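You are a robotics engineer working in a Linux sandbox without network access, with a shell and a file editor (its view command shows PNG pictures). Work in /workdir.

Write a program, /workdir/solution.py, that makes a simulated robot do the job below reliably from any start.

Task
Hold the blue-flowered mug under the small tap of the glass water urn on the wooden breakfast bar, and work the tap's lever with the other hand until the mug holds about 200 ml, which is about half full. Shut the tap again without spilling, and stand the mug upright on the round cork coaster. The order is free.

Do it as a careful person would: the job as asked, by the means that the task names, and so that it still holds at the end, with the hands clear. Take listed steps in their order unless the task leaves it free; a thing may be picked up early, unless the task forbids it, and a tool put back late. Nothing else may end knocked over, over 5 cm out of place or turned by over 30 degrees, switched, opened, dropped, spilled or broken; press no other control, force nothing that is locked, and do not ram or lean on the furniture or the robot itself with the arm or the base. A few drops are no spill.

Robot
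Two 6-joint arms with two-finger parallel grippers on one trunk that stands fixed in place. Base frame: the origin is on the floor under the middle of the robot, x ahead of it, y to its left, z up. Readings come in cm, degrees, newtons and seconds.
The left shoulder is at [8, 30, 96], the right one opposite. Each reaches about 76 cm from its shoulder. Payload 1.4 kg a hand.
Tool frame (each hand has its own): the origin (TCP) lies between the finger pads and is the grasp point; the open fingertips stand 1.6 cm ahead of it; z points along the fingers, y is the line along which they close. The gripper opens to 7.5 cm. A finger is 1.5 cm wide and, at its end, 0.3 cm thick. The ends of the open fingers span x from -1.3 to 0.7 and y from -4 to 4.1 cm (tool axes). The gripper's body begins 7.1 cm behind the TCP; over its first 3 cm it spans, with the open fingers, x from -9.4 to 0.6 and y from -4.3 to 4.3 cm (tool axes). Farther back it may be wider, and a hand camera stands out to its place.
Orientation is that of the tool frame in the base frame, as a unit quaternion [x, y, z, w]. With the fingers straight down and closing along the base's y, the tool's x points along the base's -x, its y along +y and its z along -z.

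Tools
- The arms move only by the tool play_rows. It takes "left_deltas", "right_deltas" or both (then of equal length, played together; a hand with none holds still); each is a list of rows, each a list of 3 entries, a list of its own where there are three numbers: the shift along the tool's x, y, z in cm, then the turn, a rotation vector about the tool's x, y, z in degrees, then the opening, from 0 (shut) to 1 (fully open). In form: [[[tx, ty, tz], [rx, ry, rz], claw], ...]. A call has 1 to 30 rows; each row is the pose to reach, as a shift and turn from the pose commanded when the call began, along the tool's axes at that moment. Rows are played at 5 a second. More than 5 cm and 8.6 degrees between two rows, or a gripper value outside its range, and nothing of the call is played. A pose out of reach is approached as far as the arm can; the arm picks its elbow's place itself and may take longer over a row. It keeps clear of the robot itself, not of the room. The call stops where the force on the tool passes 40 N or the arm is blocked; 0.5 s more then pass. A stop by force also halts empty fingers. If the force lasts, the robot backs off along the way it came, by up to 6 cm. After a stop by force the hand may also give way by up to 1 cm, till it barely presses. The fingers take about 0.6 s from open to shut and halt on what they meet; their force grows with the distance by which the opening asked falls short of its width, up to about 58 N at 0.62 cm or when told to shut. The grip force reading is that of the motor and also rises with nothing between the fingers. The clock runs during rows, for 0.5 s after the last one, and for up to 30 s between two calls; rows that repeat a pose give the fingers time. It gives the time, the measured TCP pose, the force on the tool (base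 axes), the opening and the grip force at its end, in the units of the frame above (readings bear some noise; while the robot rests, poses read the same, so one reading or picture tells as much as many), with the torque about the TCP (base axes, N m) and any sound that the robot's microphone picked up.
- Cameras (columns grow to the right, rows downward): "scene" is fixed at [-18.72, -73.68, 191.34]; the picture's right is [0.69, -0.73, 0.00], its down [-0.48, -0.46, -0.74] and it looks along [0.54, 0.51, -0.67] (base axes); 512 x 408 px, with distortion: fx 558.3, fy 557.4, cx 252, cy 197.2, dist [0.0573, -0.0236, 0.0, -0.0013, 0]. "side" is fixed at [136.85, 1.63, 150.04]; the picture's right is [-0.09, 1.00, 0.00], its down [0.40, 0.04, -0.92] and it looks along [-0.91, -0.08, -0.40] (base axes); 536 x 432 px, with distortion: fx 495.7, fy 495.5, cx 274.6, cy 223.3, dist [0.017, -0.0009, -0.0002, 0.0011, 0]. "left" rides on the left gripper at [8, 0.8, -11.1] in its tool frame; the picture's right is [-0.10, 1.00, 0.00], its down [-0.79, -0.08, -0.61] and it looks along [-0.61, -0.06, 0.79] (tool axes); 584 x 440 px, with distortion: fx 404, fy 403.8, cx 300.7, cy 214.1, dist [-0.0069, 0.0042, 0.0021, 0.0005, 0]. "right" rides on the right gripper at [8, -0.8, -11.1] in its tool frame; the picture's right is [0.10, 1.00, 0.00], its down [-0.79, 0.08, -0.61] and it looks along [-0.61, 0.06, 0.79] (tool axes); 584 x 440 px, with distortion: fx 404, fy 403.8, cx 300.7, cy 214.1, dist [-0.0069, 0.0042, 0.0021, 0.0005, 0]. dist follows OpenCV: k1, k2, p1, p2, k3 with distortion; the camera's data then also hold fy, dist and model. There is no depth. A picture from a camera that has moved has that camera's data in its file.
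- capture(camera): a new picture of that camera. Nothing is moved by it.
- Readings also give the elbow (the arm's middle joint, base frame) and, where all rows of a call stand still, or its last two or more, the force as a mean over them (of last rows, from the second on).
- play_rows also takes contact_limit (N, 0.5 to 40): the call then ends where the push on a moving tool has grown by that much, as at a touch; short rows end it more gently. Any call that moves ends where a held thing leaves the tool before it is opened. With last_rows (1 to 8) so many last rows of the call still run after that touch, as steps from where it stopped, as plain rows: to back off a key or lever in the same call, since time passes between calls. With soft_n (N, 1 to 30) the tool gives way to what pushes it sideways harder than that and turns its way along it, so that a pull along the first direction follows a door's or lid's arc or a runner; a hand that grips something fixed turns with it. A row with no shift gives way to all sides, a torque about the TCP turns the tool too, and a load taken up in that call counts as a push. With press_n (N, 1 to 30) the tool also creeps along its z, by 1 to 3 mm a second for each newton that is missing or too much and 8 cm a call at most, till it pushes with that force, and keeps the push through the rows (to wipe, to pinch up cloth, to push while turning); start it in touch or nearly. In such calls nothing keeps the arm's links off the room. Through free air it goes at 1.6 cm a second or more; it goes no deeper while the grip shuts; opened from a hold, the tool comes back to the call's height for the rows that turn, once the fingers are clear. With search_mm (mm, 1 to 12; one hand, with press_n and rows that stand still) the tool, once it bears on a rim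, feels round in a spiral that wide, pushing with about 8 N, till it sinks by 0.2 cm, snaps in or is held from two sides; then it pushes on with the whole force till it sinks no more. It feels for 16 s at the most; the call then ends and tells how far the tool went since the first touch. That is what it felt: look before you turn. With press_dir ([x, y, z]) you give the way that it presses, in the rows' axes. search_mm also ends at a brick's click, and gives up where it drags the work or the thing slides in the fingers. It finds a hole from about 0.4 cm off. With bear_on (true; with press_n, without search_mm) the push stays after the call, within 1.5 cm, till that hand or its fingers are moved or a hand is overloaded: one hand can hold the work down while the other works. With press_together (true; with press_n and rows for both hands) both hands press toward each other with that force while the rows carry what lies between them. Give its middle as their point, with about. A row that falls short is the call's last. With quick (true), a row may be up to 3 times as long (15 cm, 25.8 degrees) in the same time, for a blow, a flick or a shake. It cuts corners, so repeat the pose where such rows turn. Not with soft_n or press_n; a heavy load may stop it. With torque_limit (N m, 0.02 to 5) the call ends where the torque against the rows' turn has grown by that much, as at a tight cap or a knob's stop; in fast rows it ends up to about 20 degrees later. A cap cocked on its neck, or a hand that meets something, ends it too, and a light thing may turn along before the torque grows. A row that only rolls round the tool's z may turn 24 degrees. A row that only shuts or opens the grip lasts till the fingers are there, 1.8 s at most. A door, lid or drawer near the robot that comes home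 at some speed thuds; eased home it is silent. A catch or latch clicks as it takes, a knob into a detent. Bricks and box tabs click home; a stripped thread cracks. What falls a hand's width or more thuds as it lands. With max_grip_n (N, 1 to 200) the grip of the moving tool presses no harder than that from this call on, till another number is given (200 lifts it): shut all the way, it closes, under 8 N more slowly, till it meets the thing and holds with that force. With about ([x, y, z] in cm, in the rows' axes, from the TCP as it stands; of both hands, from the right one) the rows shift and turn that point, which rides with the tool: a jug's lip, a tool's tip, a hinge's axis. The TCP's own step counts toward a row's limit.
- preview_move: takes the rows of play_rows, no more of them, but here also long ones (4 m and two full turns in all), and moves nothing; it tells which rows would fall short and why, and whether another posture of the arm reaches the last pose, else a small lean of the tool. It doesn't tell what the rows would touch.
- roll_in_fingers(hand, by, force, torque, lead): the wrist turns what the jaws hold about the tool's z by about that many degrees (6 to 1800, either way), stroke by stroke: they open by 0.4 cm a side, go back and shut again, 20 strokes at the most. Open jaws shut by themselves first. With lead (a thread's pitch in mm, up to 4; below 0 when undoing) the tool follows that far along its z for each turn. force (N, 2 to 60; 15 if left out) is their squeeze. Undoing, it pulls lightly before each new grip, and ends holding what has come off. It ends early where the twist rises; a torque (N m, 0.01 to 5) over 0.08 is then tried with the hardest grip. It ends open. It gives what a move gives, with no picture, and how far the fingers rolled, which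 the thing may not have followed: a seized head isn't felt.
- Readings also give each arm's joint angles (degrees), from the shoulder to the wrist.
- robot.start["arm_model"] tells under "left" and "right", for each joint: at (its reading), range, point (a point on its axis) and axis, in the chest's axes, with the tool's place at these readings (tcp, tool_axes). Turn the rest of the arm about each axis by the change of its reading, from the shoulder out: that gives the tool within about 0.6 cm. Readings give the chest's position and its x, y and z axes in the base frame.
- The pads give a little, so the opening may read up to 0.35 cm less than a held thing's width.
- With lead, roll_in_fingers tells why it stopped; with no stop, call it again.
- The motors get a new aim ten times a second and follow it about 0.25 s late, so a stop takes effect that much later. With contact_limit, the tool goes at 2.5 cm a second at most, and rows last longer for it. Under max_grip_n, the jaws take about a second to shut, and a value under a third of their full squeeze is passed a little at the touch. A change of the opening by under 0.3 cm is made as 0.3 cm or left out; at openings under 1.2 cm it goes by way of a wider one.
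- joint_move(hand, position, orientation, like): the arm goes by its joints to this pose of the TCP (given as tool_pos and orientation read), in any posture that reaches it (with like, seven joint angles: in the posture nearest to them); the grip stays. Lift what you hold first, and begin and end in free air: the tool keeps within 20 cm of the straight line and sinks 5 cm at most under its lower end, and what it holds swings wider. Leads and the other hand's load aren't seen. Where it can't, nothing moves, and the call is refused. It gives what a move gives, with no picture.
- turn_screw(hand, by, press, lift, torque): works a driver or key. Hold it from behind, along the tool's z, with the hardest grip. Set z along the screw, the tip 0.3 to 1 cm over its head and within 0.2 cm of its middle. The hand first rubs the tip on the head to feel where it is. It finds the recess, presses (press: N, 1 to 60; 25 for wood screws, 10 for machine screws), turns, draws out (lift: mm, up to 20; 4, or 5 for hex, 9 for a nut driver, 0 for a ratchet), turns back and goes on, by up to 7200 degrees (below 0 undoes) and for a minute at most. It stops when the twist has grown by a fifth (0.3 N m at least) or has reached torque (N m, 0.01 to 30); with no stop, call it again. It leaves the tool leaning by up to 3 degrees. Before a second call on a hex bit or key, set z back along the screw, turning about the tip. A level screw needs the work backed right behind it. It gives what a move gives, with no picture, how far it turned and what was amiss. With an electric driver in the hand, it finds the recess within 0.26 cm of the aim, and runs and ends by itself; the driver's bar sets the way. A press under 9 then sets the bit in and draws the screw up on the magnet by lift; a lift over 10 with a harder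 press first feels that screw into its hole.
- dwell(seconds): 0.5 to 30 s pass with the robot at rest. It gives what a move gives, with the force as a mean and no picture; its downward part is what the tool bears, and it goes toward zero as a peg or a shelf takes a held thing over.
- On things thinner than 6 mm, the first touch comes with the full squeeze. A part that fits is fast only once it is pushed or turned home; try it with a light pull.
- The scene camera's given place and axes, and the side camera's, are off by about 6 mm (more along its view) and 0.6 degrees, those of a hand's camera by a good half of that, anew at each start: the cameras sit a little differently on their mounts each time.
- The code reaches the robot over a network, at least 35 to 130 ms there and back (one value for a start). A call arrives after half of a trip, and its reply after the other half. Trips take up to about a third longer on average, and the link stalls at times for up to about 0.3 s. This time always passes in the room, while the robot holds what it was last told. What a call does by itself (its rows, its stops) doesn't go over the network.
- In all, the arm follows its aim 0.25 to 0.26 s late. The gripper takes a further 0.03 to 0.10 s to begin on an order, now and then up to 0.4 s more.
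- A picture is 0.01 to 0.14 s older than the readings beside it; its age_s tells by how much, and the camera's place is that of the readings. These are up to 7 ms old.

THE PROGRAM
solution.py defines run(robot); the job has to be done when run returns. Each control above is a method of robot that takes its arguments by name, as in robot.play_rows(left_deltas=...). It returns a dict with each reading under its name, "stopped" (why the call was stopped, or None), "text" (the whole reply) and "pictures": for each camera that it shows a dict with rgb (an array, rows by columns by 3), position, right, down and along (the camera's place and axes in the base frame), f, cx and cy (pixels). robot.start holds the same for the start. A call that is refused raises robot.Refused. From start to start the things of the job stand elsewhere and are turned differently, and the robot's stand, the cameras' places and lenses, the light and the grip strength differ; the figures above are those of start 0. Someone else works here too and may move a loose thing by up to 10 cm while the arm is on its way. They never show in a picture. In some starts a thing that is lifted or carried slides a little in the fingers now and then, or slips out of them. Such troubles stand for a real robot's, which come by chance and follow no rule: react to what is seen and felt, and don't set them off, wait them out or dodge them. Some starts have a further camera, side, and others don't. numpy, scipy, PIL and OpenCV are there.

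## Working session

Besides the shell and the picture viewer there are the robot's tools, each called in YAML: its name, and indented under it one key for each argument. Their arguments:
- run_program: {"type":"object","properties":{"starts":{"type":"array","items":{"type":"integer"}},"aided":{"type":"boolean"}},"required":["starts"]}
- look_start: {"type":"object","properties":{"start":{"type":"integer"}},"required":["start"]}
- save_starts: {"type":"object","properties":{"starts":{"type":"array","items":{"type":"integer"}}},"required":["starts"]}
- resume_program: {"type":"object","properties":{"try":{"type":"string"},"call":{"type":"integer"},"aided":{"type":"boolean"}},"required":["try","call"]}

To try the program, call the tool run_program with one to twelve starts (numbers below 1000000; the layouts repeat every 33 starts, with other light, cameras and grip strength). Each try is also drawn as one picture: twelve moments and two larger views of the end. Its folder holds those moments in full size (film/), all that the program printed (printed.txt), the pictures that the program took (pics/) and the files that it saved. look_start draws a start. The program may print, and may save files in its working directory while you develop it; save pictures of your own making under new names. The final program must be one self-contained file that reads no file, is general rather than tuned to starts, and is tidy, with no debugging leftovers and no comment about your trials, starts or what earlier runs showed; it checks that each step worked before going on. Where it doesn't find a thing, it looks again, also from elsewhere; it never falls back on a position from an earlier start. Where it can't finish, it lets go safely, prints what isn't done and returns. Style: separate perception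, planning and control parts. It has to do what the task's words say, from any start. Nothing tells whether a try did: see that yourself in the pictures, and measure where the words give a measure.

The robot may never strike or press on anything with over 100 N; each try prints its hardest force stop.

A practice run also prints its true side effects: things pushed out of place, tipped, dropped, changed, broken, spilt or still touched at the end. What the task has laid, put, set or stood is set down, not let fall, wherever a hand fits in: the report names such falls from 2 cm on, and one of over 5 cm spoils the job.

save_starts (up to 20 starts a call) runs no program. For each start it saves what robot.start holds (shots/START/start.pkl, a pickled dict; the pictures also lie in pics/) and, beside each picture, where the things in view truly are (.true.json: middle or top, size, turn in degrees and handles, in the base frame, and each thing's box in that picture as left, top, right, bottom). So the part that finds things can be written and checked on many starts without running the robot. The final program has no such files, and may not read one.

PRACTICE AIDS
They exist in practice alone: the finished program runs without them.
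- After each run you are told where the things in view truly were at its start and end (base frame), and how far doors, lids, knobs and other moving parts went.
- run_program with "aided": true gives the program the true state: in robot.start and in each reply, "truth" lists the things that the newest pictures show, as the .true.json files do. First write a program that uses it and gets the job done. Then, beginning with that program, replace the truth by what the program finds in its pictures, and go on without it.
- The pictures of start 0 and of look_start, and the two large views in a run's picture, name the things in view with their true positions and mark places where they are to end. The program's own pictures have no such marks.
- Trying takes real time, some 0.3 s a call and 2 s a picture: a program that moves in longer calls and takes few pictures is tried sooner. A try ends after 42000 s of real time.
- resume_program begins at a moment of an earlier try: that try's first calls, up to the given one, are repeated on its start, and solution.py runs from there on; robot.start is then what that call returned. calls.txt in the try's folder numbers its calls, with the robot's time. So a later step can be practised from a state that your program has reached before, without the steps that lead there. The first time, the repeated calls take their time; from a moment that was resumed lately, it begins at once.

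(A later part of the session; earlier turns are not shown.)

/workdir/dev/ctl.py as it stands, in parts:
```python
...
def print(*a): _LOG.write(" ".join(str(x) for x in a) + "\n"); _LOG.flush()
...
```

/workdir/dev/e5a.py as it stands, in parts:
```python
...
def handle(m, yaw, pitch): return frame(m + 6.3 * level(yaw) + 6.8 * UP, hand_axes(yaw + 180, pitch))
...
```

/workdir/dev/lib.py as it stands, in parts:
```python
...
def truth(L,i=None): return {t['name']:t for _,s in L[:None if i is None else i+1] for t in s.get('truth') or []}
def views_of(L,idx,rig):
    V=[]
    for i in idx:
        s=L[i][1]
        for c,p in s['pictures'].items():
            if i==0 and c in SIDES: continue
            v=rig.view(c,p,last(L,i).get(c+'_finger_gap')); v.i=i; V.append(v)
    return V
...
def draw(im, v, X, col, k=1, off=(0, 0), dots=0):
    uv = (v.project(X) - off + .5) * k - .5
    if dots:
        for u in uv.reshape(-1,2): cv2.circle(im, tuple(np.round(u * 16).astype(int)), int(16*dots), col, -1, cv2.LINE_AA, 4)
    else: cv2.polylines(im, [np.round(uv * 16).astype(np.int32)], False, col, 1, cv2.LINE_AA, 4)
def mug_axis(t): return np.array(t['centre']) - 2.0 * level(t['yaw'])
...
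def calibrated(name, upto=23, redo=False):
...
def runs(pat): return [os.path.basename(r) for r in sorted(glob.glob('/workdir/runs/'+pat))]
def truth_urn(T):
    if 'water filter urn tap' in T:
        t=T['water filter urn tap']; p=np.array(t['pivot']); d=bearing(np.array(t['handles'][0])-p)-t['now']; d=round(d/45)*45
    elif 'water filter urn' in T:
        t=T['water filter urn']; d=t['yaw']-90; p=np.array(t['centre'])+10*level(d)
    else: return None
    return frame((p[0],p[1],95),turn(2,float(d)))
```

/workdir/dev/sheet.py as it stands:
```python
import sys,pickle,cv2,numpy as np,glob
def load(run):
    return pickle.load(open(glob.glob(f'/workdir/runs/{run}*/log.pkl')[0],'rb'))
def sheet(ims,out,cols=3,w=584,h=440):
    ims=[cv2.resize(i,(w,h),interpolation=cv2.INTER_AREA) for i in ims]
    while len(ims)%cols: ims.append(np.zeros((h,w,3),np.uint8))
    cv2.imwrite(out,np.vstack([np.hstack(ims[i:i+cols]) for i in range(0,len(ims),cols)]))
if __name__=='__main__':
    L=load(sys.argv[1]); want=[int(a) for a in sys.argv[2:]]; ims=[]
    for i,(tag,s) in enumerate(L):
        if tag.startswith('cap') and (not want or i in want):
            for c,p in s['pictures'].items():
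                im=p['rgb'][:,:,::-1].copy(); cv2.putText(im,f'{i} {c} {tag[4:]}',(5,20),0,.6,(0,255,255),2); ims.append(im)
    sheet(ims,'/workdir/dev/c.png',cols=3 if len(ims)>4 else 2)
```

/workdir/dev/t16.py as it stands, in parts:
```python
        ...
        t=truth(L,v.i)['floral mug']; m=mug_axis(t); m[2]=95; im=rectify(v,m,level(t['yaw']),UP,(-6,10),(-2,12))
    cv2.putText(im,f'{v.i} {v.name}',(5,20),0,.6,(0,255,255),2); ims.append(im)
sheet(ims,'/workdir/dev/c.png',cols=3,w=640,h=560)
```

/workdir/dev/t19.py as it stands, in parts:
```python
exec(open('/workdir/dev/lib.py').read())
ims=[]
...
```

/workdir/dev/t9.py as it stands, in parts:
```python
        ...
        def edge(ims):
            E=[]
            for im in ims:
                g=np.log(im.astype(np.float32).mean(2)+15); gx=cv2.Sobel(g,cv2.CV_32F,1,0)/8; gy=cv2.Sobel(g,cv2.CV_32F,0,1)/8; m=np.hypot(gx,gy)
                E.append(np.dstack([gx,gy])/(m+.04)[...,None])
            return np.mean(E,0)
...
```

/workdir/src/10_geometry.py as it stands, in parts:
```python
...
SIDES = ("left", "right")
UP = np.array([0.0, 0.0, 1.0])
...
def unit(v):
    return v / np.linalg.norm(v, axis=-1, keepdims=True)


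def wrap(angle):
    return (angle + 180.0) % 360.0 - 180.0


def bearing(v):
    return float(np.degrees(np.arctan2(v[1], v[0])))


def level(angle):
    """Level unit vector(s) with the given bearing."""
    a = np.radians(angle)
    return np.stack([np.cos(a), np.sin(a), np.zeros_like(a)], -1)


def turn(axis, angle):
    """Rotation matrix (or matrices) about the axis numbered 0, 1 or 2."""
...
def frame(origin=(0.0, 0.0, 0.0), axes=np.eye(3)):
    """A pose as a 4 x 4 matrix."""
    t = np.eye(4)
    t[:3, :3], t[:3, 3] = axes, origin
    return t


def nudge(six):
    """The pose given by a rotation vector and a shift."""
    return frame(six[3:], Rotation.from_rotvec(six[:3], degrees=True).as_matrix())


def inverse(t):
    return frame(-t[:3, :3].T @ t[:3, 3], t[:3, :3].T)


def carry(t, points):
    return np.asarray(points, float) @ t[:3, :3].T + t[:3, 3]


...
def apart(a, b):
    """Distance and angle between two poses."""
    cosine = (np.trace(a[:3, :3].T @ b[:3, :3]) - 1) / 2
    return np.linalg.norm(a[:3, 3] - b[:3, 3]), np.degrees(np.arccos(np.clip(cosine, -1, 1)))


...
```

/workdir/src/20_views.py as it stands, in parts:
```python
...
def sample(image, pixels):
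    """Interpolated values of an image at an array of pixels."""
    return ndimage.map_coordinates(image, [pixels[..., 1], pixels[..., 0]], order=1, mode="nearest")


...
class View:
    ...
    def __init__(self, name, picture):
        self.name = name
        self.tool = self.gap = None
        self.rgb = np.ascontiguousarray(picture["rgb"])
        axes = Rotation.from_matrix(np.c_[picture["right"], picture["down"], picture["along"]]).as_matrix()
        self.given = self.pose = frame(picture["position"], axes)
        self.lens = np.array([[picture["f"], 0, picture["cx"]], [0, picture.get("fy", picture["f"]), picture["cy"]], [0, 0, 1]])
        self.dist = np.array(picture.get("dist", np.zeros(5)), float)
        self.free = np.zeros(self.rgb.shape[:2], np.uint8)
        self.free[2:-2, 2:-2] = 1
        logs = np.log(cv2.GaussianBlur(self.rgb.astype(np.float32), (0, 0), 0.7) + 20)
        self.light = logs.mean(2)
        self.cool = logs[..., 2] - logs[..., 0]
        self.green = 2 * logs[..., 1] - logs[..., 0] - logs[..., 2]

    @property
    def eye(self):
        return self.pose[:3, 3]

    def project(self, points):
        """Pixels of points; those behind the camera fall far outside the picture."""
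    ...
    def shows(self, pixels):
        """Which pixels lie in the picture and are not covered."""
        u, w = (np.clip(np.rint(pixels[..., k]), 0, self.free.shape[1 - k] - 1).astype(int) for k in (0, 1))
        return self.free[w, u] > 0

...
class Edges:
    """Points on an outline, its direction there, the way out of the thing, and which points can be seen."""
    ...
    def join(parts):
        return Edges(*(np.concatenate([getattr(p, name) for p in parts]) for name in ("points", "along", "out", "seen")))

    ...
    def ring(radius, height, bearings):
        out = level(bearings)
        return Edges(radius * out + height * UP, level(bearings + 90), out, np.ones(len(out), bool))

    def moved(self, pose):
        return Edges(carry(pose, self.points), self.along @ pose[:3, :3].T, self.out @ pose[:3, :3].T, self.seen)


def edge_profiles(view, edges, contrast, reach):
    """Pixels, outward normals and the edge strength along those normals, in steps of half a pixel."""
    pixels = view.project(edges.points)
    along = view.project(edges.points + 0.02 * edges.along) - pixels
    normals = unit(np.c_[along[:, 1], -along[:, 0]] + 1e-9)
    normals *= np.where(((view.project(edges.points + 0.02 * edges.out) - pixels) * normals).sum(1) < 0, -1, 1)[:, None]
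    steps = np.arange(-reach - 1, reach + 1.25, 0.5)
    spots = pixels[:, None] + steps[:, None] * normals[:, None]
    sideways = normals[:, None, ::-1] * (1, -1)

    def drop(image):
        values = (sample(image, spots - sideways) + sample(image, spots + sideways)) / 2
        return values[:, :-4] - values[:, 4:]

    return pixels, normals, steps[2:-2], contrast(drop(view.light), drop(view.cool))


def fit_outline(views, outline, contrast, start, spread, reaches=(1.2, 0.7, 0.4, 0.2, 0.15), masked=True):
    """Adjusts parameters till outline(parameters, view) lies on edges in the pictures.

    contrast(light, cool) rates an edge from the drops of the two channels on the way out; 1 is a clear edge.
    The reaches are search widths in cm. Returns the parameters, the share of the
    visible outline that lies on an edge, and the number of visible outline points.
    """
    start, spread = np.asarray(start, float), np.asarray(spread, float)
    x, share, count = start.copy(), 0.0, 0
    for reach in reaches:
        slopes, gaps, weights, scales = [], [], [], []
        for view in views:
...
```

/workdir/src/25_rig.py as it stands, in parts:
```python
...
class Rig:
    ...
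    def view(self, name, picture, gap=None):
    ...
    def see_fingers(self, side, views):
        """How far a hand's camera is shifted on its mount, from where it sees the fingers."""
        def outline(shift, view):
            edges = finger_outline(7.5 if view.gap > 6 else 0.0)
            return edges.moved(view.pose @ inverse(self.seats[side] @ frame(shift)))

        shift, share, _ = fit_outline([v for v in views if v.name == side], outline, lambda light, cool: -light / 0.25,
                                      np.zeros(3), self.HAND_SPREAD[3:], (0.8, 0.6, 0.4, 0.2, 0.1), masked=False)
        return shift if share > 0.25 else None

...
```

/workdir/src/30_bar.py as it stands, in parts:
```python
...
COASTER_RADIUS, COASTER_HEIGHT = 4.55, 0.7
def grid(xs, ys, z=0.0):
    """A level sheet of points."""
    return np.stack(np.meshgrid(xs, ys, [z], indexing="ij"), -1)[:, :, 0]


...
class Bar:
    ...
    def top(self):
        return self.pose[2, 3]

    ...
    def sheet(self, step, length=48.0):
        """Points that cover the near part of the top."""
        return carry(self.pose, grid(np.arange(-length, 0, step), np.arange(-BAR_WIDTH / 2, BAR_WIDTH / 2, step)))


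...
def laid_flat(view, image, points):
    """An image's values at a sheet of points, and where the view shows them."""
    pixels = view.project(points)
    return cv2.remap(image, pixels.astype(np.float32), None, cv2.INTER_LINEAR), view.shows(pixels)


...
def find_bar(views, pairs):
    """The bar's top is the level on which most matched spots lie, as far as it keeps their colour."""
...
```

View /workdir/dev/c.png

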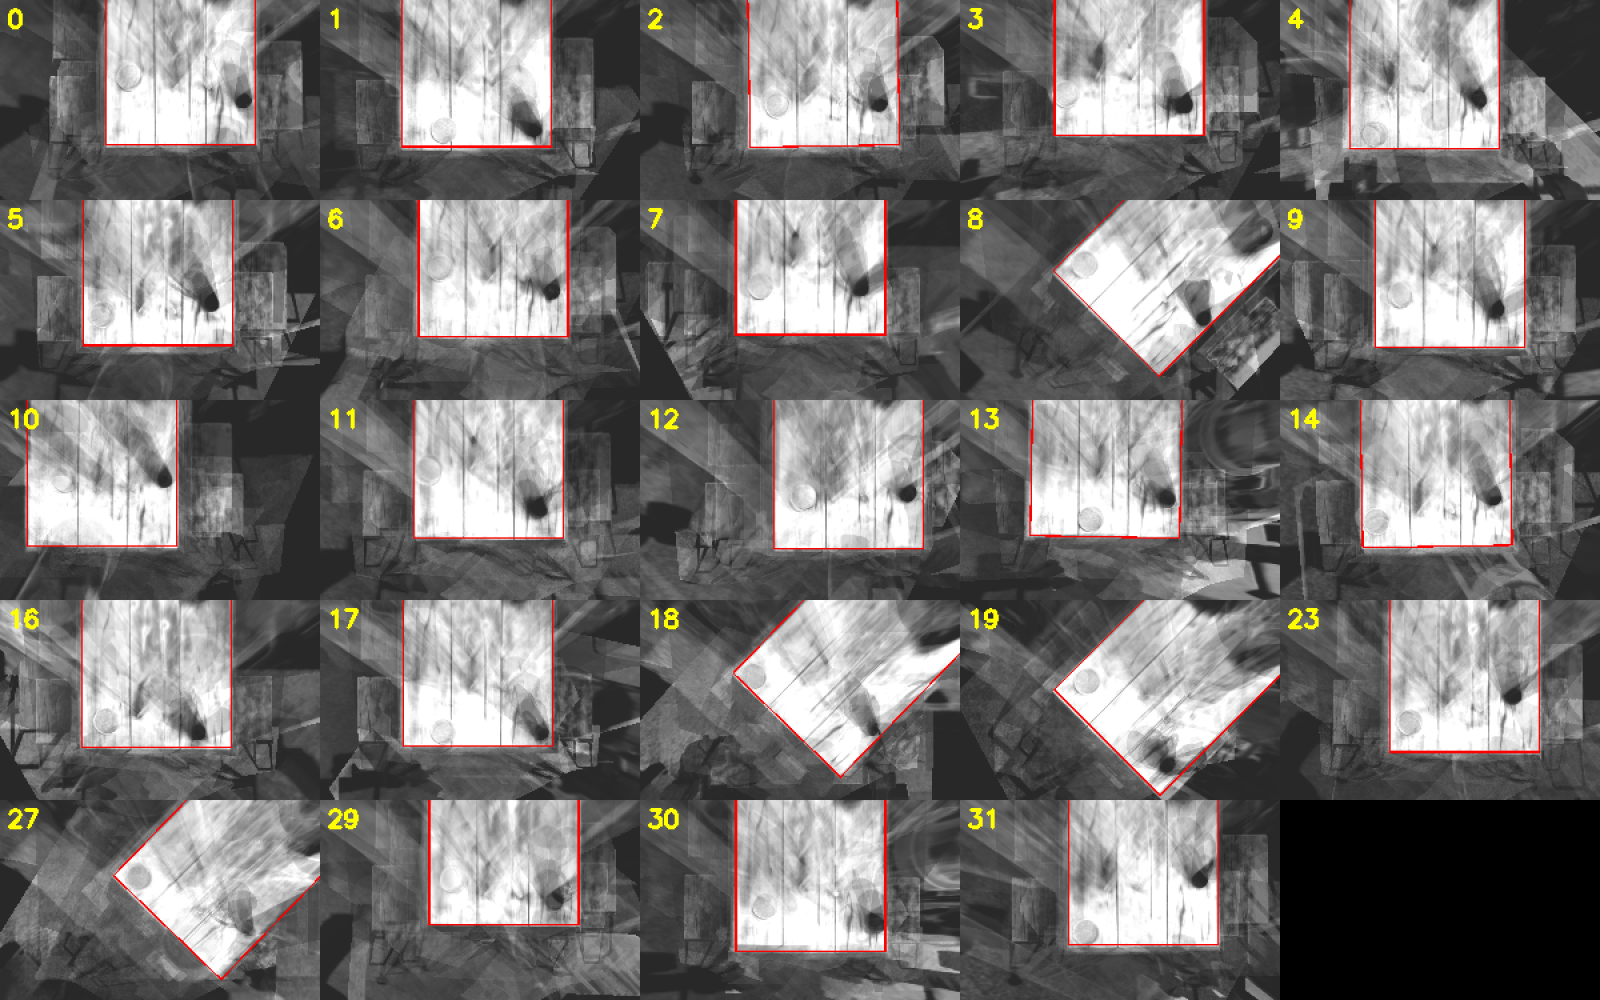

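```bash
cd /workdir; cat > dev/t21.py <<'E'
exec(open('/workdir/dev/lib.py').read())
for name in runs('00[56]_*')[:24:2]:
    L,rig,V=calibrated(name); T=truth(L); bar=find_bar(V,rig.pairs); m=mug_axis(T['floral mug']); m[2]=bar.top
    c=np.array(T['cork coaster']['centre']); c[2]=bar.top+.7; out={}
    for v in V:
        f,ok=laid_flat(v,np.dstack([v.light,v.cool,v.green]),bar.sheet(2,25))
        if ok.sum()<30: continue
        w=np.median(f[ok],0); side=unit(np.cross(m-v.eye,UP))
        P=m+np.arange(1,9,.3)[:,None,None]*UP+np.arange(-2.5,2.6,.3)[:,None]*side; g,ok=laid_flat(v,np.dstack([v.light,v.cool,v.green]),P)
        k,ok2=laid_flat(v,np.dstack([v.light,v.cool,v.green]),c+grid(np.arange(-3,3,.5),np.arange(-3,3,.5)))
        out.setdefault(v.name,[]).append(np.r_[w, np.percentile(g[...,1],[10,40,90])-w[1] if ok.all() else [np.nan]*3, np.median(k[ok2],0)-w if ok2.all() else [np.nan]*3])
    import warnings; warnings.simplefilter('ignore')
    for n,o in out.items():
        if n!='side': print(name[4:],f'{n:6s}',np.nanmedian(o,0),np.ptp(np.array(o)[:,1]).round(2))
E
python3 dev/t21.py; python3 - <<'E'
exec(open('/workdir/dev/lib.py').read())
L,rig,V=calibrated('008_start3'); idx=[i for i in range(23,len(L)) if L[i][1]['pictures'] and list(L[i][1]['pictures'])[0] in SIDES]
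W=views_of(L,idx,rig); ims=[]
for v in [W[k] for k in (0,1,2,6,7,8,9,11)]:
    im=v.rgb[:,:,::-1].copy(); cv2.putText(im,f'{v.i} {v.name}',(5,25),0,.9,(0,255,255),2); ims.append(im)
    ims.append(cv2.cvtColor(np.clip((v.cool+.6)/.55*255,0,255).astype(np.uint8),cv2.COLOR_GRAY2BGR))
sheet(ims,'/workdir/dev/c.png',cols=4,w=438,h=330)
E
```

```text
start33 scene  [ 4.77 -0.43  0.08  0.59  0.72  1.    0.3   0.06  0.01] 0.0
start33 left   [ 5.12 -0.46  0.09  0.4   0.54  1.01  0.3   0.09  0.03] 0.05
start33 right  [ 4.91 -0.43  0.07  0.5   0.64  1.08  0.29  0.09  0.  ] 0.24
start35 scene  [ 4.8  -0.45  0.11  0.58  0.66  1.03  0.29  0.04  0.01] 0.0
start35 left   [ 4.82 -0.42  0.11  0.39  0.47  0.88  0.33  0.07  0.02] 0.04
start35 right  [ 4.87 -0.46  0.11  0.54  0.63  1.13  0.26  0.02  0.02] 0.19
start37 scene  [ 4.99 -0.26  0.04  0.23  0.33  0.59  0.16 -0.17  0.1 ] 0.0
start37 left   [ 5.03 -0.49  0.11  0.34  0.39  0.87  0.28  0.12 -0.  ] 0.06
start37 right  [ 5.06 -0.37  0.1   0.47  0.55  1.02  0.21 -0.01  0.06] 0.07
start39 scene  [ 4.92 -0.4   0.16  0.58  0.62  0.76  0.32  0.08  0.  ] 0.0
start39 left   [ 4.97 -0.47  0.14  0.3   0.41  0.81  0.31  0.11 -0.01] 0.05
start39 right  [ 4.92 -0.37  0.11  0.51  0.6   1.04  0.34  0.15 -0.04] 0.13
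start41 scene  [ 4.95 -0.43  0.08  0.48  0.53  0.82  0.3   0.05  0.03] 0.0
start41 left   [ 4.94 -0.46  0.12  0.31  0.45  0.87  0.27  0.1   0.02] 0.03
start41 right  [ 5.01 -0.46  0.08  0.45  0.51  1.    0.32  0.08  0.03] 0.04
start43 scene  [ 4.84 -0.5   0.1   0.59  0.65  0.86  0.3   0.06  0.01] 0.0
start43 left   [ 4.79 -0.48  0.11  0.39  0.51  0.84  0.27  0.08  0.01] 0.03
start43 right  [ 4.87 -0.43  0.04  0.55  0.71  1.17  0.24  0.08  0.02] 0.11
start45 scene  [ 4.99 -0.45  0.12  0.54  0.59  0.95 -0.04  0.15 -0.05] 0.0
start45 left   [ 5.02 -0.5   0.08  0.28  0.36  0.72  0.28  0.06  0.03] 0.08
start45 right  [ 5.04 -0.5   0.12  0.49  0.61  1.06  0.26  0.09 -0.  ] 0.19
start47 scene  [ 4.85 -0.5   0.09  0.56  0.62  0.9   0.29  0.03  0.03] 0.0
start47 left   [ 4.87 -0.53  0.1   0.39  0.51  0.91  0.4   0.11  0.02] 0.06
start47 right  [ 4.91 -0.43  0.09  0.54  0.61  1.09  0.27 -0.02  0.06] 0.1
start50 scene  [ 4.64 -0.41  0.1   0.55  0.6   0.75  0.31  0.01  0.02] 0.0
start50 left   [ 4.87 -0.45  0.12  0.5   0.56  1.09  0.32  0.08  0.  ] 0.05
start50 right  [ 4.98 -0.35  0.05  0.52  0.63  1.06  0.22 -0.07  0.07] 0.15
start52 scene  [ 4.99 -0.39  0.09  0.43  0.63  0.9   0.39  0.09  0.02] 0.0
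start52 left   [ 5.06 -0.45  0.09   nan   nan   nan  0.31  0.1   0.01] 0.02
start52 right  [ 5.07 -0.49  0.08  0.45  0.53  0.99  0.25  0.08  0.02] 0.05
start60 scene  [ 4.88 -0.4   0.06  0.38  0.44  0.61  0.3  -0.03  0.07] 0.0
start60 left   [ 4.83 -0.45  0.09  0.33  0.45  0.81  0.44  0.1   0.04] 0.03
start60 right  [ 4.83 -0.49  0.09  0.56  0.61  1.25  0.39  0.04  0.04] 0.07
start63 scene  [ 4.84 -0.49  0.1   0.54  0.58  0.96  0.32  0.06  0.03] 0.0
start63 left   [ 4.92 -0.4   0.13  0.47  0.57  1.02  0.3   0.09  0.01] 0.02
start63 right  [ 5.1  -0.35  0.08  0.47  0.62  0.92  0.31  0.11  0.01] 0.13
```

View /workdir/dev/c.png

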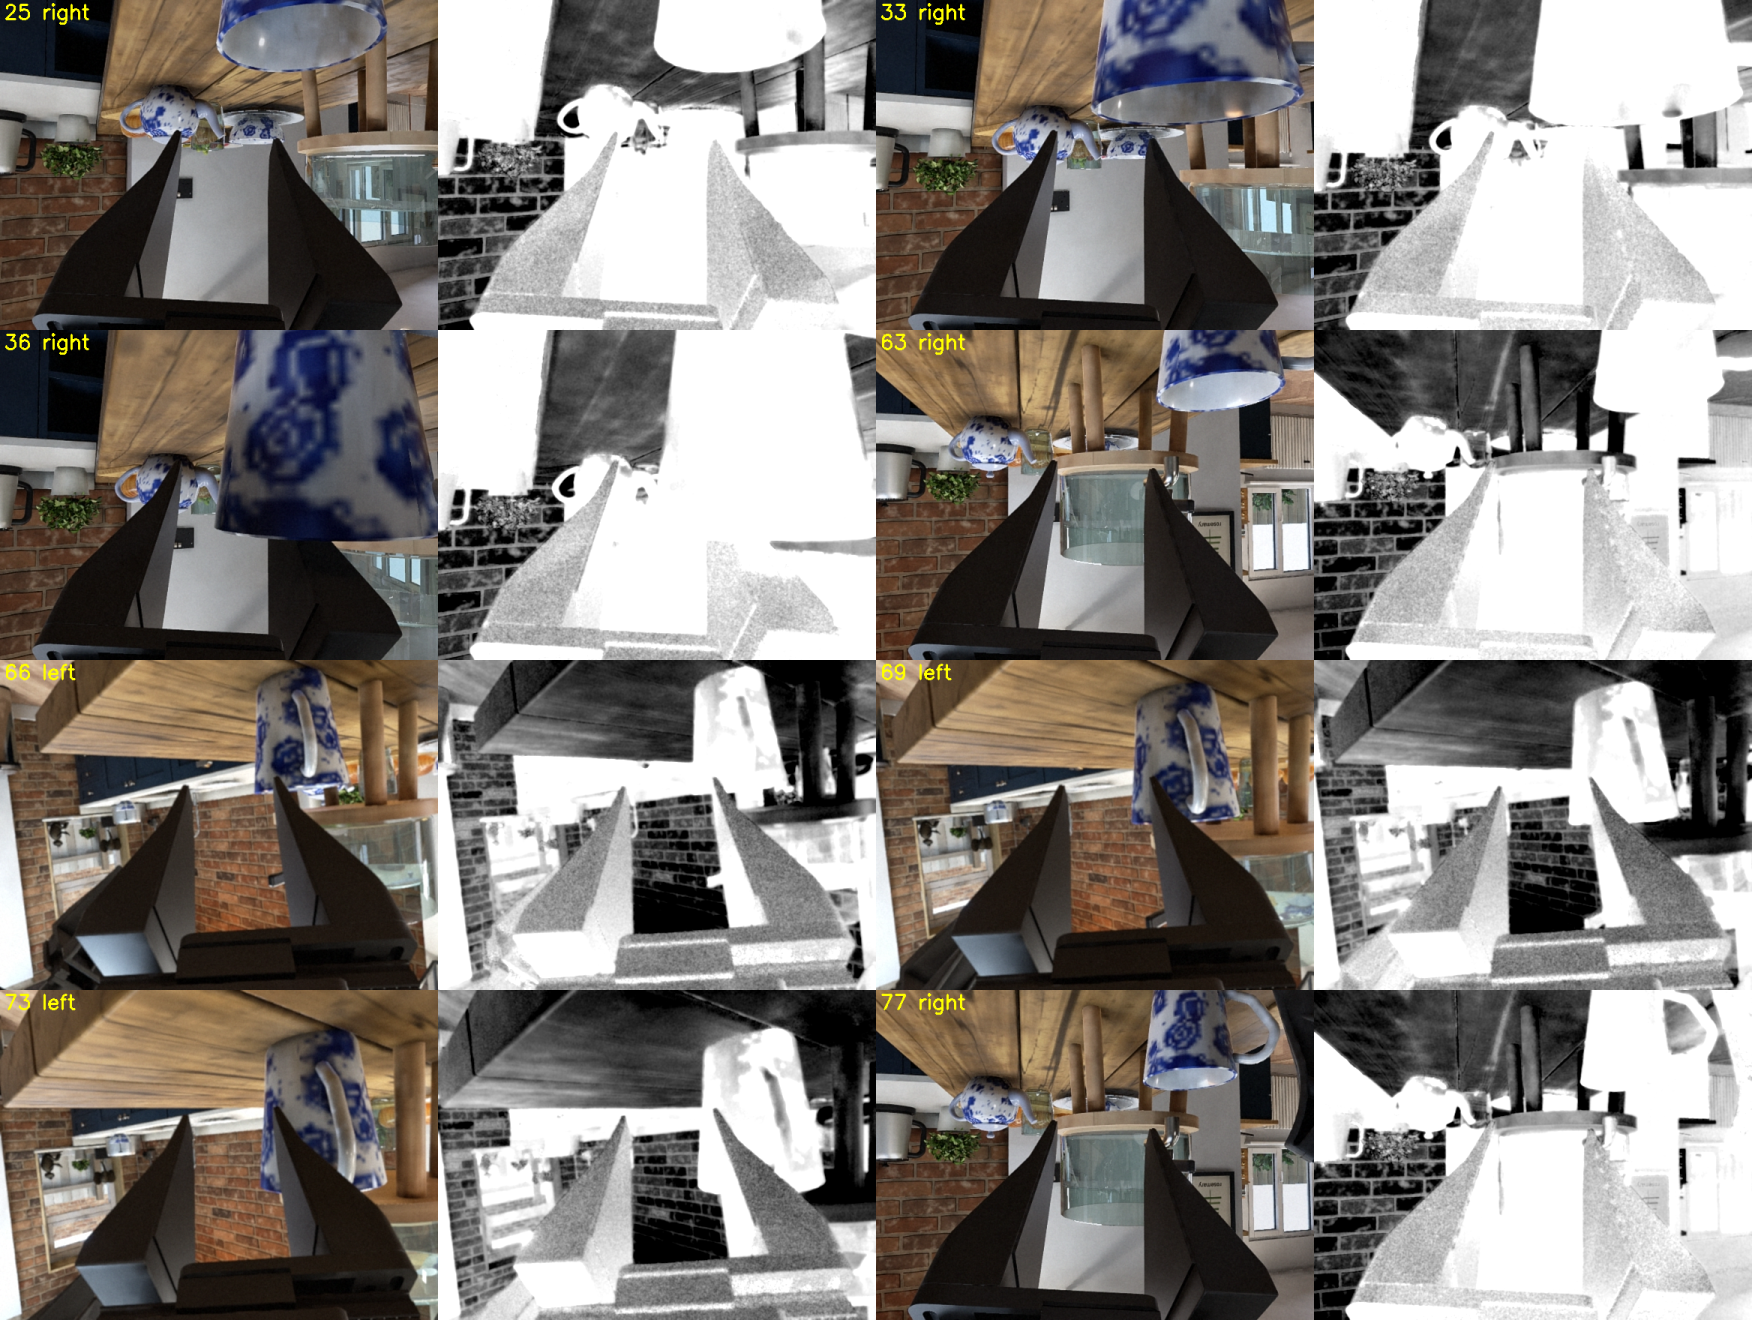

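```bash
cd /workdir; python3 - <<'E'
s=open('/workdir/src/20_views.py').read()
s=s.replace("""        self.green = 2 * logs[..., 1] - logs[..., 0] - logs[..., 2]
""","""        self.green = 2 * logs[..., 1] - logs[..., 0] - logs[..., 2]
        self.china = np.clip((self.cool + 0.42) / 0.35, 0, 1)
        self.blue = np.clip((self.cool - 0.2) / 0.2, 0, 1)
""")
s=s.replace("contrast(drop(view.light), drop(view.cool))","contrast(lambda channel: drop(getattr(view, channel)))")
s=s.replace("""    contrast(light, cool) rates an edge from the drops of the two channels on the way out; 1 is a clear edge.""","""    contrast(drop) rates an edge from drop(channel), a channel's fall on the way out; 1 is a clear edge.""")
open('/workdir/src/20_views.py','w').write(s)
s=open('/workdir/src/25_rig.py').read()
s=s.replace("lambda light, cool: -light / 0.25","lambda drop: -drop(\"light\") / 0.25")
open('/workdir/src/25_rig.py','w').write(s)
E
cat > dev/t22.py <<'E'
exec(open('/workdir/dev/lib.py').read())
# fit the mug's profile from close views, each with its own pose
def solid(eye, zs, rs, n=24):
    b=bearing(eye); d=np.hypot(*eye[:2]); parts=[]
    z=np.linspace(zs[0]+.2,zs[-1]-.2,n); r=np.interp(z,zs,rs); slope=(np.interp(z+.2,zs,rs)-np.interp(z-.2,zs,rs))/.4
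    half=np.degrees(np.arccos(np.clip((r+slope*(eye[2]-z))/d,-1,1)))
    for s in (-1,1):
        out=level(b+s*half); parts.append(Edges(r[:,None]*out+z[:,None]*UP, slope[:,None]*out+UP, out, np.ones(n,bool)))
    a=np.linspace(-1,1,n)
    lo=Edges.ring(rs[0],zs[0],b+a*half[0]*.95); lo.out=lo.out-UP*2
    hi=Edges.ring(rs[-1],zs[-1],b+180+a*(180-half[-1])*.95 if eye[2]>zs[-1] else b+a*half[-1]*.95); hi.out=hi.out*.3+UP
    return Edges.join(parts+[lo,hi])
L,rig,V=calibrated('008_start3'); idx=[i for i in range(23,len(L)) if L[i][1]['pictures'] and list(L[i][1]['pictures'])[0] in SIDES]
W=views_of(L,idx,rig); items=[]
for v in W:
    if v.i in (25,33,63,66,69,73): items.append((v,truth(L,v.i)['floral mug']))
for name in ('007_start36',):
    L,rig,V=calibrated(name); idx=[i for i in range(23,len(L)) if L[i][1]['pictures'] and list(L[i][1]['pictures'])[0] in SIDES]
    for v in views_of(L,idx,rig):
        t=truth(L,v.i)['floral mug']; m=mug_axis(t)
        if v.shows(v.project(m)) and np.linalg.norm(v.eye-m)<40: items.append((v,t))
print([(v.i,v.name) for v,t in items])
zs=np.array([0,.6,2.5,5,7.5,10.]); 
for k,(v,t) in enumerate(items): v.k=k; v.m=mug_axis(t)*[1,1,0]+94.7*UP
def outline(x,v):
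    P=frame(v.m+x[5+3*v.k:8+3*v.k]); return solid(carry(inverse(P),v.eye),zs,np.r_[x[:5],4.2]).moved(P)
x,sh,n=fit_outline([v for v,t in items],outline,lambda d:d('china')/.5,np.r_[3.1,3.3,3.5,3.75,4,np.zeros(3*len(items))],np.r_[[.3]*5,[1,1,.7]*len(items)],(1.5,1,.6,.3,.2,.15,.1))
print(x[:5],x[5:].reshape(-1,3),sh,n); ims=[]
HANDLE=np.array([(4.2,8.7),(5.9,9.2),(7.1,8.7),(7.8,7.2),(6.4,4.1),(3.8,2.5)])
for v,t in items:
    P=v.m+x[5+3*v.k:8+3*v.k]; c=v.project(P+5*UP); h=int(v.lens[0,0]*9/np.linalg.norm(P+5*UP-v.eye)); off=c-h; k=440/(2*h)
    im=cv2.warpAffine(v.rgb[:,:,::-1],np.array([[k,0,(-off[0]+.5)*k-.5],[0,k,(-off[1]+.5)*k-.5]]),(440,440),flags=cv2.INTER_CUBIC)
    draw(im,v,outline(x,v).points,(0,0,255),k,off,1.2); draw(im,v,P+HANDLE[:,:1]*level(t['yaw'])+HANDLE[:,1:]*UP,(0,255,0),k,off); ims.append(im)
sheet(ims,'/workdir/dev/c.png',cols=4,w=440,h=440)
E
python3 dev/t22.py
```

```text
[(25, 'right'), (33, 'right'), (63, 'right'), (66, 'left'), (69, 'left'), (73, 'left'), (67, 'right'), (71, 'right'), (75, 'right'), (79, 'right'), (83, 'right')]
[2.97 3.16 3.38 3.69 4.05] [[-0.25 -0.07  0.61]
 [ 0.08  0.07  0.5 ]
 [ 0.18 -0.19  0.6 ]
 [-1.19  0.68  0.46]
 [-1.12  0.63  0.44]
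 [-1.16  0.64  0.31]
 [-1.03 -0.09 -0.13]
 [-0.45  0.26  0.03]
 [-0.61  0.24 -0.03]
 [-0.43  0.37 -0.04]
 [-0.38  0.27  0.19]] 0.6875261068344116 851
```

View /workdir/dev/c.png

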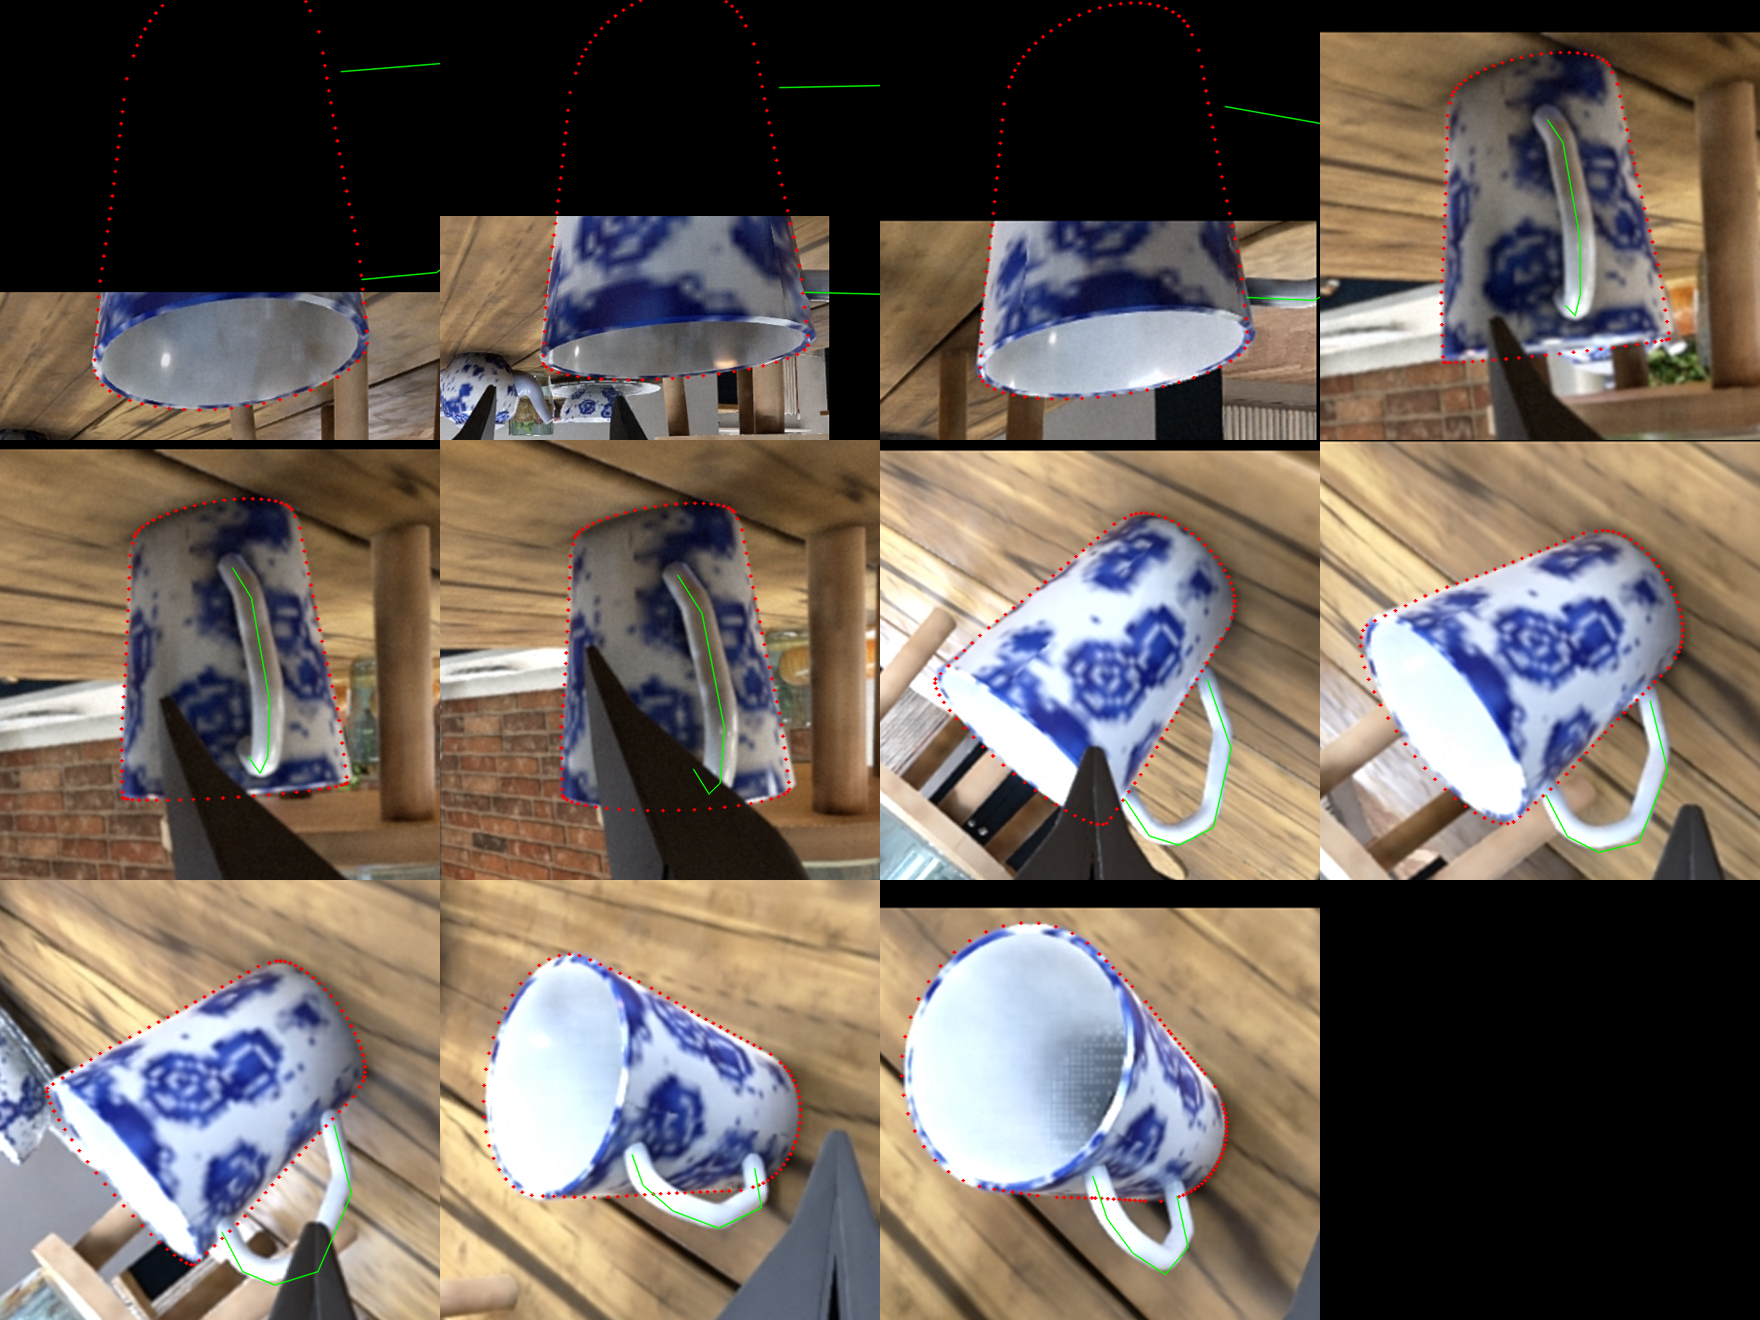

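```bash
cd /workdir; cat >> src/30_bar.py <<'E'


def peaks(points, scores, count, spacing):
    """The best few of scored points that lie well apart."""
    points, scores = points.reshape(-1, 3), scores.ravel().copy()
    found = []
    for _ in range(count):
        found.append(points[scores.argmax()])
        scores[np.linalg.norm(points - found[-1], axis=1) < spacing] = -np.inf
    return found


def values(view, channel, points):
    """A channel's values at points, with 0 where the view does not show them, and where it does."""
    pixels = view.project(points)
    shown = view.shows(pixels)
    return sample(getattr(view, channel), pixels) * shown, shown


def find_coaster(views, bar):
    """The coaster is the light disc on the bar; returns the middle of its top."""
    places = bar.sheet(0.7) + COASTER_HEIGHT * UP
    around = np.arange(0, 360, 20.0)
    steps, count = 0.0, 0.0
    for view in views:
        inner, seen = values(view, "light", places[:, :, None] + (COASTER_RADIUS - 0.9) * level(around))
        outer, too = values(view, "light", places[:, :, None] + (COASTER_RADIUS + 1.1) * level(around))
        cork = sample(view.china, view.project(places[:, :, None] + (COASTER_RADIUS - 0.9) * level(around))) < 0.75
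        steps = steps + (seen & too) * np.where(cork, np.clip((inner - outer) / 0.2, -1, 1), -0.3)
        count = count + (seen & too)
    scores = np.sort(steps / np.maximum(count, min(len(views), 3)), -1)[..., :-3].mean(-1)
    rim = Edges.ring(COASTER_RADIUS, 0.0, np.arange(0, 360, 7.5))
    fits = [fit_outline(views, lambda x, view: rim.moved(frame(x)), lambda drop: drop("light") / 0.2, place, (1, 1, 0.25))
            for place in peaks(places, scores, 2, 4)]
    place, share, seen = max(fits, key=lambda fit: fit[1])
    return place, share, seen, scores.max(), min(f[1] for f in fits)
E
cat > src/35_mug.py <<'E'


# =====================================================================
# Perception: the mug and the water in it
# =====================================================================

# The mug's frame has its origin in the middle of the foot and x towards the handle.
MUG_HEIGHT, MUG_FOOT, MUG_RIM, MUG_WALL = 10.0, 3.08, 4.22, 0.25
HANDLE = np.array([(4.3, 0, 8.7), (5.9, 0, 9.15), (7.1, 0, 8.6), (7.75, 0, 7.2), (6.4, 0, 4.1), (3.8, 0, 2.5)])
HANDLE_THICKNESS = 0.75


def mug_radius(height):
    return MUG_FOOT + (MUG_RIM - MUG_FOOT) * height / MUG_HEIGHT


def mug_outline(pose, view):
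    """The silhouette of the mug's body."""
    eye = carry(inverse(pose), view.eye)
    facing = bearing(eye)
    half = np.degrees(np.arccos(np.clip(mug_radius(eye[2]) / np.hypot(*eye[:2]), -1, 1)))
    arc = np.linspace(-0.95, 0.95, 20)
    sides = [Edges.line(MUG_FOOT * out, MUG_RIM * out + MUG_HEIGHT * UP, out, 24) for out in level(facing + half * np.array([-1, 1]))]
    foot = Edges.ring(MUG_FOOT, 0.1, facing + arc * half)
    rim = Edges.ring(MUG_RIM, MUG_HEIGHT - 0.1, facing + (180 + arc * (180 - half) if eye[2] > MUG_HEIGHT else arc * half))
    return Edges.join(sides + [replace(foot, out=foot.out - 2 * UP), replace(rim, out=rim.out + 3 * UP)]).moved(pose)


def fit_mug(views, pose, spread, reaches=(1.2, 0.7, 0.4, 0.2, 0.15)):
    """Fits the mug's body near a pose, within a spread of (tilt, level shift, height)."""
    def placed(x):
        return pose @ frame(5 * UP) @ nudge((x[0], x[1], 0, *x[2:])) @ frame(-5 * UP)

    x, share, seen = fit_outline(views, lambda x, view: mug_outline(placed(x), view), lambda drop: drop("china") / 0.5,
                                 np.zeros(5), np.array(spread)[[0, 0, 1, 1, 2]], reaches)
    return placed(x), share, seen


def mug_scores(view, places):
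    """How much a view looks like the blue and white mug standing at each of the places."""
    toward = unit((view.eye - places) * (1, 1, 0))[..., None, :]
    across = np.cross(toward, UP)
    heights, offsets = (a.reshape(-1, 1) for a in np.meshgrid([1.5, 3.5, 5.5, 7.5, 9.0], [-0.65, 0.0, 0.65]))
    inside = places[..., None, :] + heights * UP + mug_radius(heights) * (offsets * across + 0.6 * toward)
    heights, offsets = (a.reshape(-1, 1) for a in np.meshgrid([0.5, 3.0, 5.5, 8.0], [-1.35, 1.35]))
    outside = np.concatenate([heights * UP + mug_radius(heights) * offsets * across,
                              5.0 * toward + np.array([[-1.5], [1.5]]) * across], -2) + places[..., None, :]
    china, shown = values(view, "china", inside)
    beside, clear = values(view, "china", outside)
    flowers = np.minimum(values(view, "blue", inside)[0].mean(-1) / 0.1, 1)
    return 2 * (china - 0.8 * shown).mean(-1) + (0.6 * clear - beside).mean(-1) + 0.4 * flowers


def handle_scores(view, pose, bearings):
    """How much a view shows a handle at each of the bearings, which are counted from the pose's x."""
    line = np.vstack([np.linspace(a, b, 5, endpoint=False) for a, b in zip(HANDLE, HANDLE[1:])])
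    points = carry(pose, line @ np.swapaxes(turn(2, bearings), 1, 2))
    across = unit(np.cross(np.gradient(points, axis=1), points - view.eye))
    body = np.zeros_like(view.free)
    cv2.fillConvexPoly(body, cv2.convexHull(np.rint(view.project(mug_outline(pose, view).points)).astype(np.int32)), 1)
    before = sample(body.astype(np.float32), view.project(points)) > 0.5
    middle, shown = values(view, "china", points)
    flanks = [values(view, "china", points + s * across)[0] for s in (-0.75, 0.75)]
    free = middle - 0.3 * (flanks[0] + flanks[1]) - 0.4
    light = [values(view, "light", points + s * across)[0] for s in (-0.6, -0.15, 0.15, 0.6)]
    ridge = np.clip(np.minimum(light[1] - light[0], light[2] - light[3]) / 0.3, -0.3, 1) - values(view, "blue", points)[0]
    near = (points - pose[:3, 3]) @ unit((view.eye - pose[:3, 3]) * (1, 1, 0)) > 3
    return (shown * np.where(before, 0.4 * near * ridge, free)).mean(1)


def find_mug(views, bar):
    """The pose of the mug standing on the bar."""
    places = bar.sheet(1.0, 42.0)
    scores = sum(mug_scores(view, places) for view in views)
    fits = [fit_mug(views, frame(place), (0.1, 1.5, 0.4)) for place in peaks(places, scores, 2, 4)]
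    pose, share, seen = max(fits, key=lambda fit: fit[1] * fit[2])
    bearings = np.arange(0, 360, 2.0)
    votes = sum(handle_scores(view, fit_mug([view], pose, (0.1, 0.4, 0.3), (0.7, 0.4, 0.2))[0], bearings) for view in views)
    votes = ndimage.gaussian_filter1d(votes, 1.5, mode="wrap")
    best = bearings[votes.argmax()]
    return pose @ frame(axes=turn(2, best)), share, seen, scores.max(), votes.max(), votes[np.abs(wrap(bearings - best)) > 25].max(), [f[1]*f[2] for f in fits]
E
cat > dev/t23.py <<'E'
exec(open('/workdir/dev/lib.py').read())
for name in runs('00[56]_*'):
    L,rig,V=calibrated(name); T=truth(L); bar=find_bar(V,rig.pairs); t0=time.time()
    c=find_coaster(V,bar); t1=time.time(); m=find_mug(V,bar); t2=time.time(); t=T['floral mug']
    print(f"{int(name.split('start')[1])%33:2d}",c[0]-T['cork coaster']['centre'],np.array(c[1:]),'|',m[0][:3,3]-mug_axis(t)+(0,0,5),f"{wrap(bearing(m[0][:3,0])-t['yaw']):5.1f}",np.array(m[1:6]),np.array(m[6]).round(),f'{t1-t0:.1f} {t2-t1:.1f}')
E
python3 dev/t23.py
```

```text
 0 [ 0.46  1.   -0.16] [  0.49 599.     0.96   0.26] | [ 1.61  1.13 -0.19]   0.0 [  0.35 542.     6.05   0.32  -0.31] [192.  43.] 0.4 0.5
 1 [-0.81  0.38  0.31] [  0.55 367.     0.89   0.2 ] | [-0.07  0.09  0.41]  -0.0 [  0.46 632.     8.37   0.4   -1.07] [292. 257.] 0.4 0.5
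 2 [-0.5   0.1   0.12] [  0.57 496.     0.93   0.19] | [0.23 0.58 0.01]   1.0 [  0.32 562.     6.51   1.41  -0.46] [178.  56.] 0.4 0.5
 3 [-0.4   0.46 -0.  ] [  0.6  461.     0.86   0.22] | [-0.58  0.22  0.2 ]   2.0 [  0.41 697.     9.13   1.56  -0.98] [284.  94.] 0.4 0.5
 4 [ 0.12 -0.2   0.02] [  0.54 305.     0.78   0.21] | [-0.23 -0.38 -0.4 ]  -1.0 [  0.39 819.    11.08   0.18  -0.79] [263. 322.] 0.4 0.5
 5 [ 0.7  -0.37 -0.07] [  0.72 328.     0.97   0.23] | [ 0.33 -0.22 -0.15]  -1.0 [  0.48 722.    10.12   2.08  -1.01] [345. 159.] 0.4 0.5
 6 [-1.18 -0.76 -0.12] [  0.54 592.     0.8    0.25] | [-1.63 -0.75 -0.09]  -1.0 [  0.41 753.    10.16   0.56  -0.39] [308.  99.] 0.4 0.5
 7 [-0.36  0.09 -0.03] [  0.78 520.     0.87   0.33] | [-0.79  0.11  0.01]   1.0 [  0.43 829.    10.62   2.    -0.67] [357. 327.] 0.4 0.5
 8 [0.09 0.01 0.04] [  0.59 579.     0.94   0.25] | [0.63 0.18 0.17]   1.0 [  0.58 540.     7.27   0.53  -0.38] [311. 310.] 0.4 0.4
 9 [0.14 0.33 0.04] [  0.72 454.     0.96   0.23] | [ 0.07  0.3  -0.19]  -1.0 [  0.44 769.    10.15   2.06  -0.73] [326. 337.] 0.4 0.5
10 [ 0.26 -0.12  0.52] [  0.69 311.     0.76   0.28] | [0.48 0.1  0.12]  -2.0 [   0.5  1122.     15.3     0.67   -1.33] [549. 557.] 0.4 0.5
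11 [-0.93  0.35 -0.07] [  0.5  581.     0.86   0.26] | [-0.94  0.51 -0.37]   0.0 [  0.31 837.    11.78   2.49  -0.67] [262. 242.] 0.4 0.5
12 [-0.22 -0.06 -0.03] [  0.57 553.     0.81   0.22] | [ 0.16 -0.05 -0.06]   2.0 [  0.41 509.     5.75   0.39  -0.31] [208. 202.] 0.4 0.4
13 [ 0.02 -0.11  0.53] [  0.66 398.     0.87   0.22] | [-1.56 -0.41  0.13]   1.0 [  0.36 842.    11.74   1.79  -0.56] [300. 118.] 0.4 0.5
14 [-0.38  0.28  0.03] [  0.49 332.     0.81   0.27] | [ 0.44  0.12 -0.17]   2.0 [  0.48 743.     9.73   1.01  -0.66] [354. 332.] 0.4 0.5
16 [-0.39  0.4   0.25] [  0.6  360.     0.97   0.31] | [-0.03  0.37 -0.12]   0.0 [  0.43 695.     9.4    0.67  -0.93] [300. 115.] 0.4 0.5
17 [ 0.45 -0.03  0.21] [  0.7  382.     0.88   0.17] | [ 0.77  0.09 -0.  ]   2.0 [  0.41 620.     7.6    0.24  -0.69] [251.  90.] 0.4 0.5
18 [-0.49  0.22  0.18] [  0.65 504.     0.95   0.23] | [0.36 0.24 0.34]   0.0 [  0.46 571.     7.45   0.34  -0.52] [252. 262.] 0.4 0.4
19 [ 0.01  0.28 -0.05] [  0.53 549.     0.97   0.21] | [1.24 0.13 0.18]  -2.0 [  0.39 441.     4.91   0.64  -0.09] [170. 168.] 0.4 0.4
23 [-1.34 -0.07  0.68] [  0.73 419.     0.96   0.25] | [-2.42 -0.51  0.56]  -1.0 [  0.45 804.    10.84   1.26  -0.54] [347. 362.] 0.4 0.5
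27 [-1.2  -0.01  0.1 ] [  0.55 593.     0.89   0.23] | [0.03 0.52 0.3 ]   2.0 [  0.34 513.     5.5    0.95  -0.54] [177.  50.] 0.4 0.4
29 [-1.42  0.16 -0.12] [  0.65 589.     0.88   0.28] | [-1.4  -0.37 -0.13]   1.0 [  0.32 753.     8.47   1.04  -0.54] [240. 183.] 0.4 0.5
30 [0.93 0.53 0.33] [  0.5  481.     0.67   0.21] | [-1.72 -0.02  0.29]  -0.0 [  0.36 623.     7.23   0.46  -0.77] [227.  52.] 0.4 0.5
31 [0.32 0.16 0.19] [  0.7  384.     0.92   0.21] | [ 0.67  0.41 -0.15]  -2.0 [  0.48 657.     8.52   0.63  -0.37] [311. 317.] 0.4 0.5
```

```bash
cd /workdir; cat > dev/t24.py <<'E'
exec(open('/workdir/dev/lib.py').read())
L,rig,V=calibrated('007_start36'); idx=[i for i in range(23,len(L)) if L[i][1]['pictures'] and list(L[i][1]['pictures'])[0] in SIDES]
W=views_of(L,idx,rig); U=truth_urn(truth(L)); ims=[]
W=[v for v in W if v.i<66]; print([(v.i,v.name,carry(inverse(U),v.eye)) for v in W])
for v in W[::max(1,len(W)//6)][:6]:
    im=v.rgb[:,:,::-1].copy(); cv2.putText(im,f'{v.i} {v.name}',(5,25),0,.9,(0,255,255),2); ims.append(im)
    ims.append(cv2.cvtColor((v.china*255).astype(np.uint8),cv2.COLOR_GRAY2BGR))
sheet(ims,'/workdir/dev/c.png',cols=4,w=438,h=330)
E
python3 dev/t24.py
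```

```text
[(25, 'left', array([  8.57, -21.52,  19.6 ])), (29, 'left', array([  7.18, -17.91,  29.37])), (33, 'left', array([  3.16, -23.71,  23.32])), (37, 'left', array([ 19.62, -10.6 ,  28.91])), (42, 'right', array([ 8.59, 20.7 , 18.88])), (46, 'right', array([ 7.12, 17.34, 28.25])), (50, 'right', array([14.2 , 10.97, 29.37])), (54, 'right', array([ 5.65, 23.11, 17.69])), (58, 'right', array([ 3.01, 22.08, 23.33])), (62, 'right', array([23.8 ,  3.74, 22.28]))]
```

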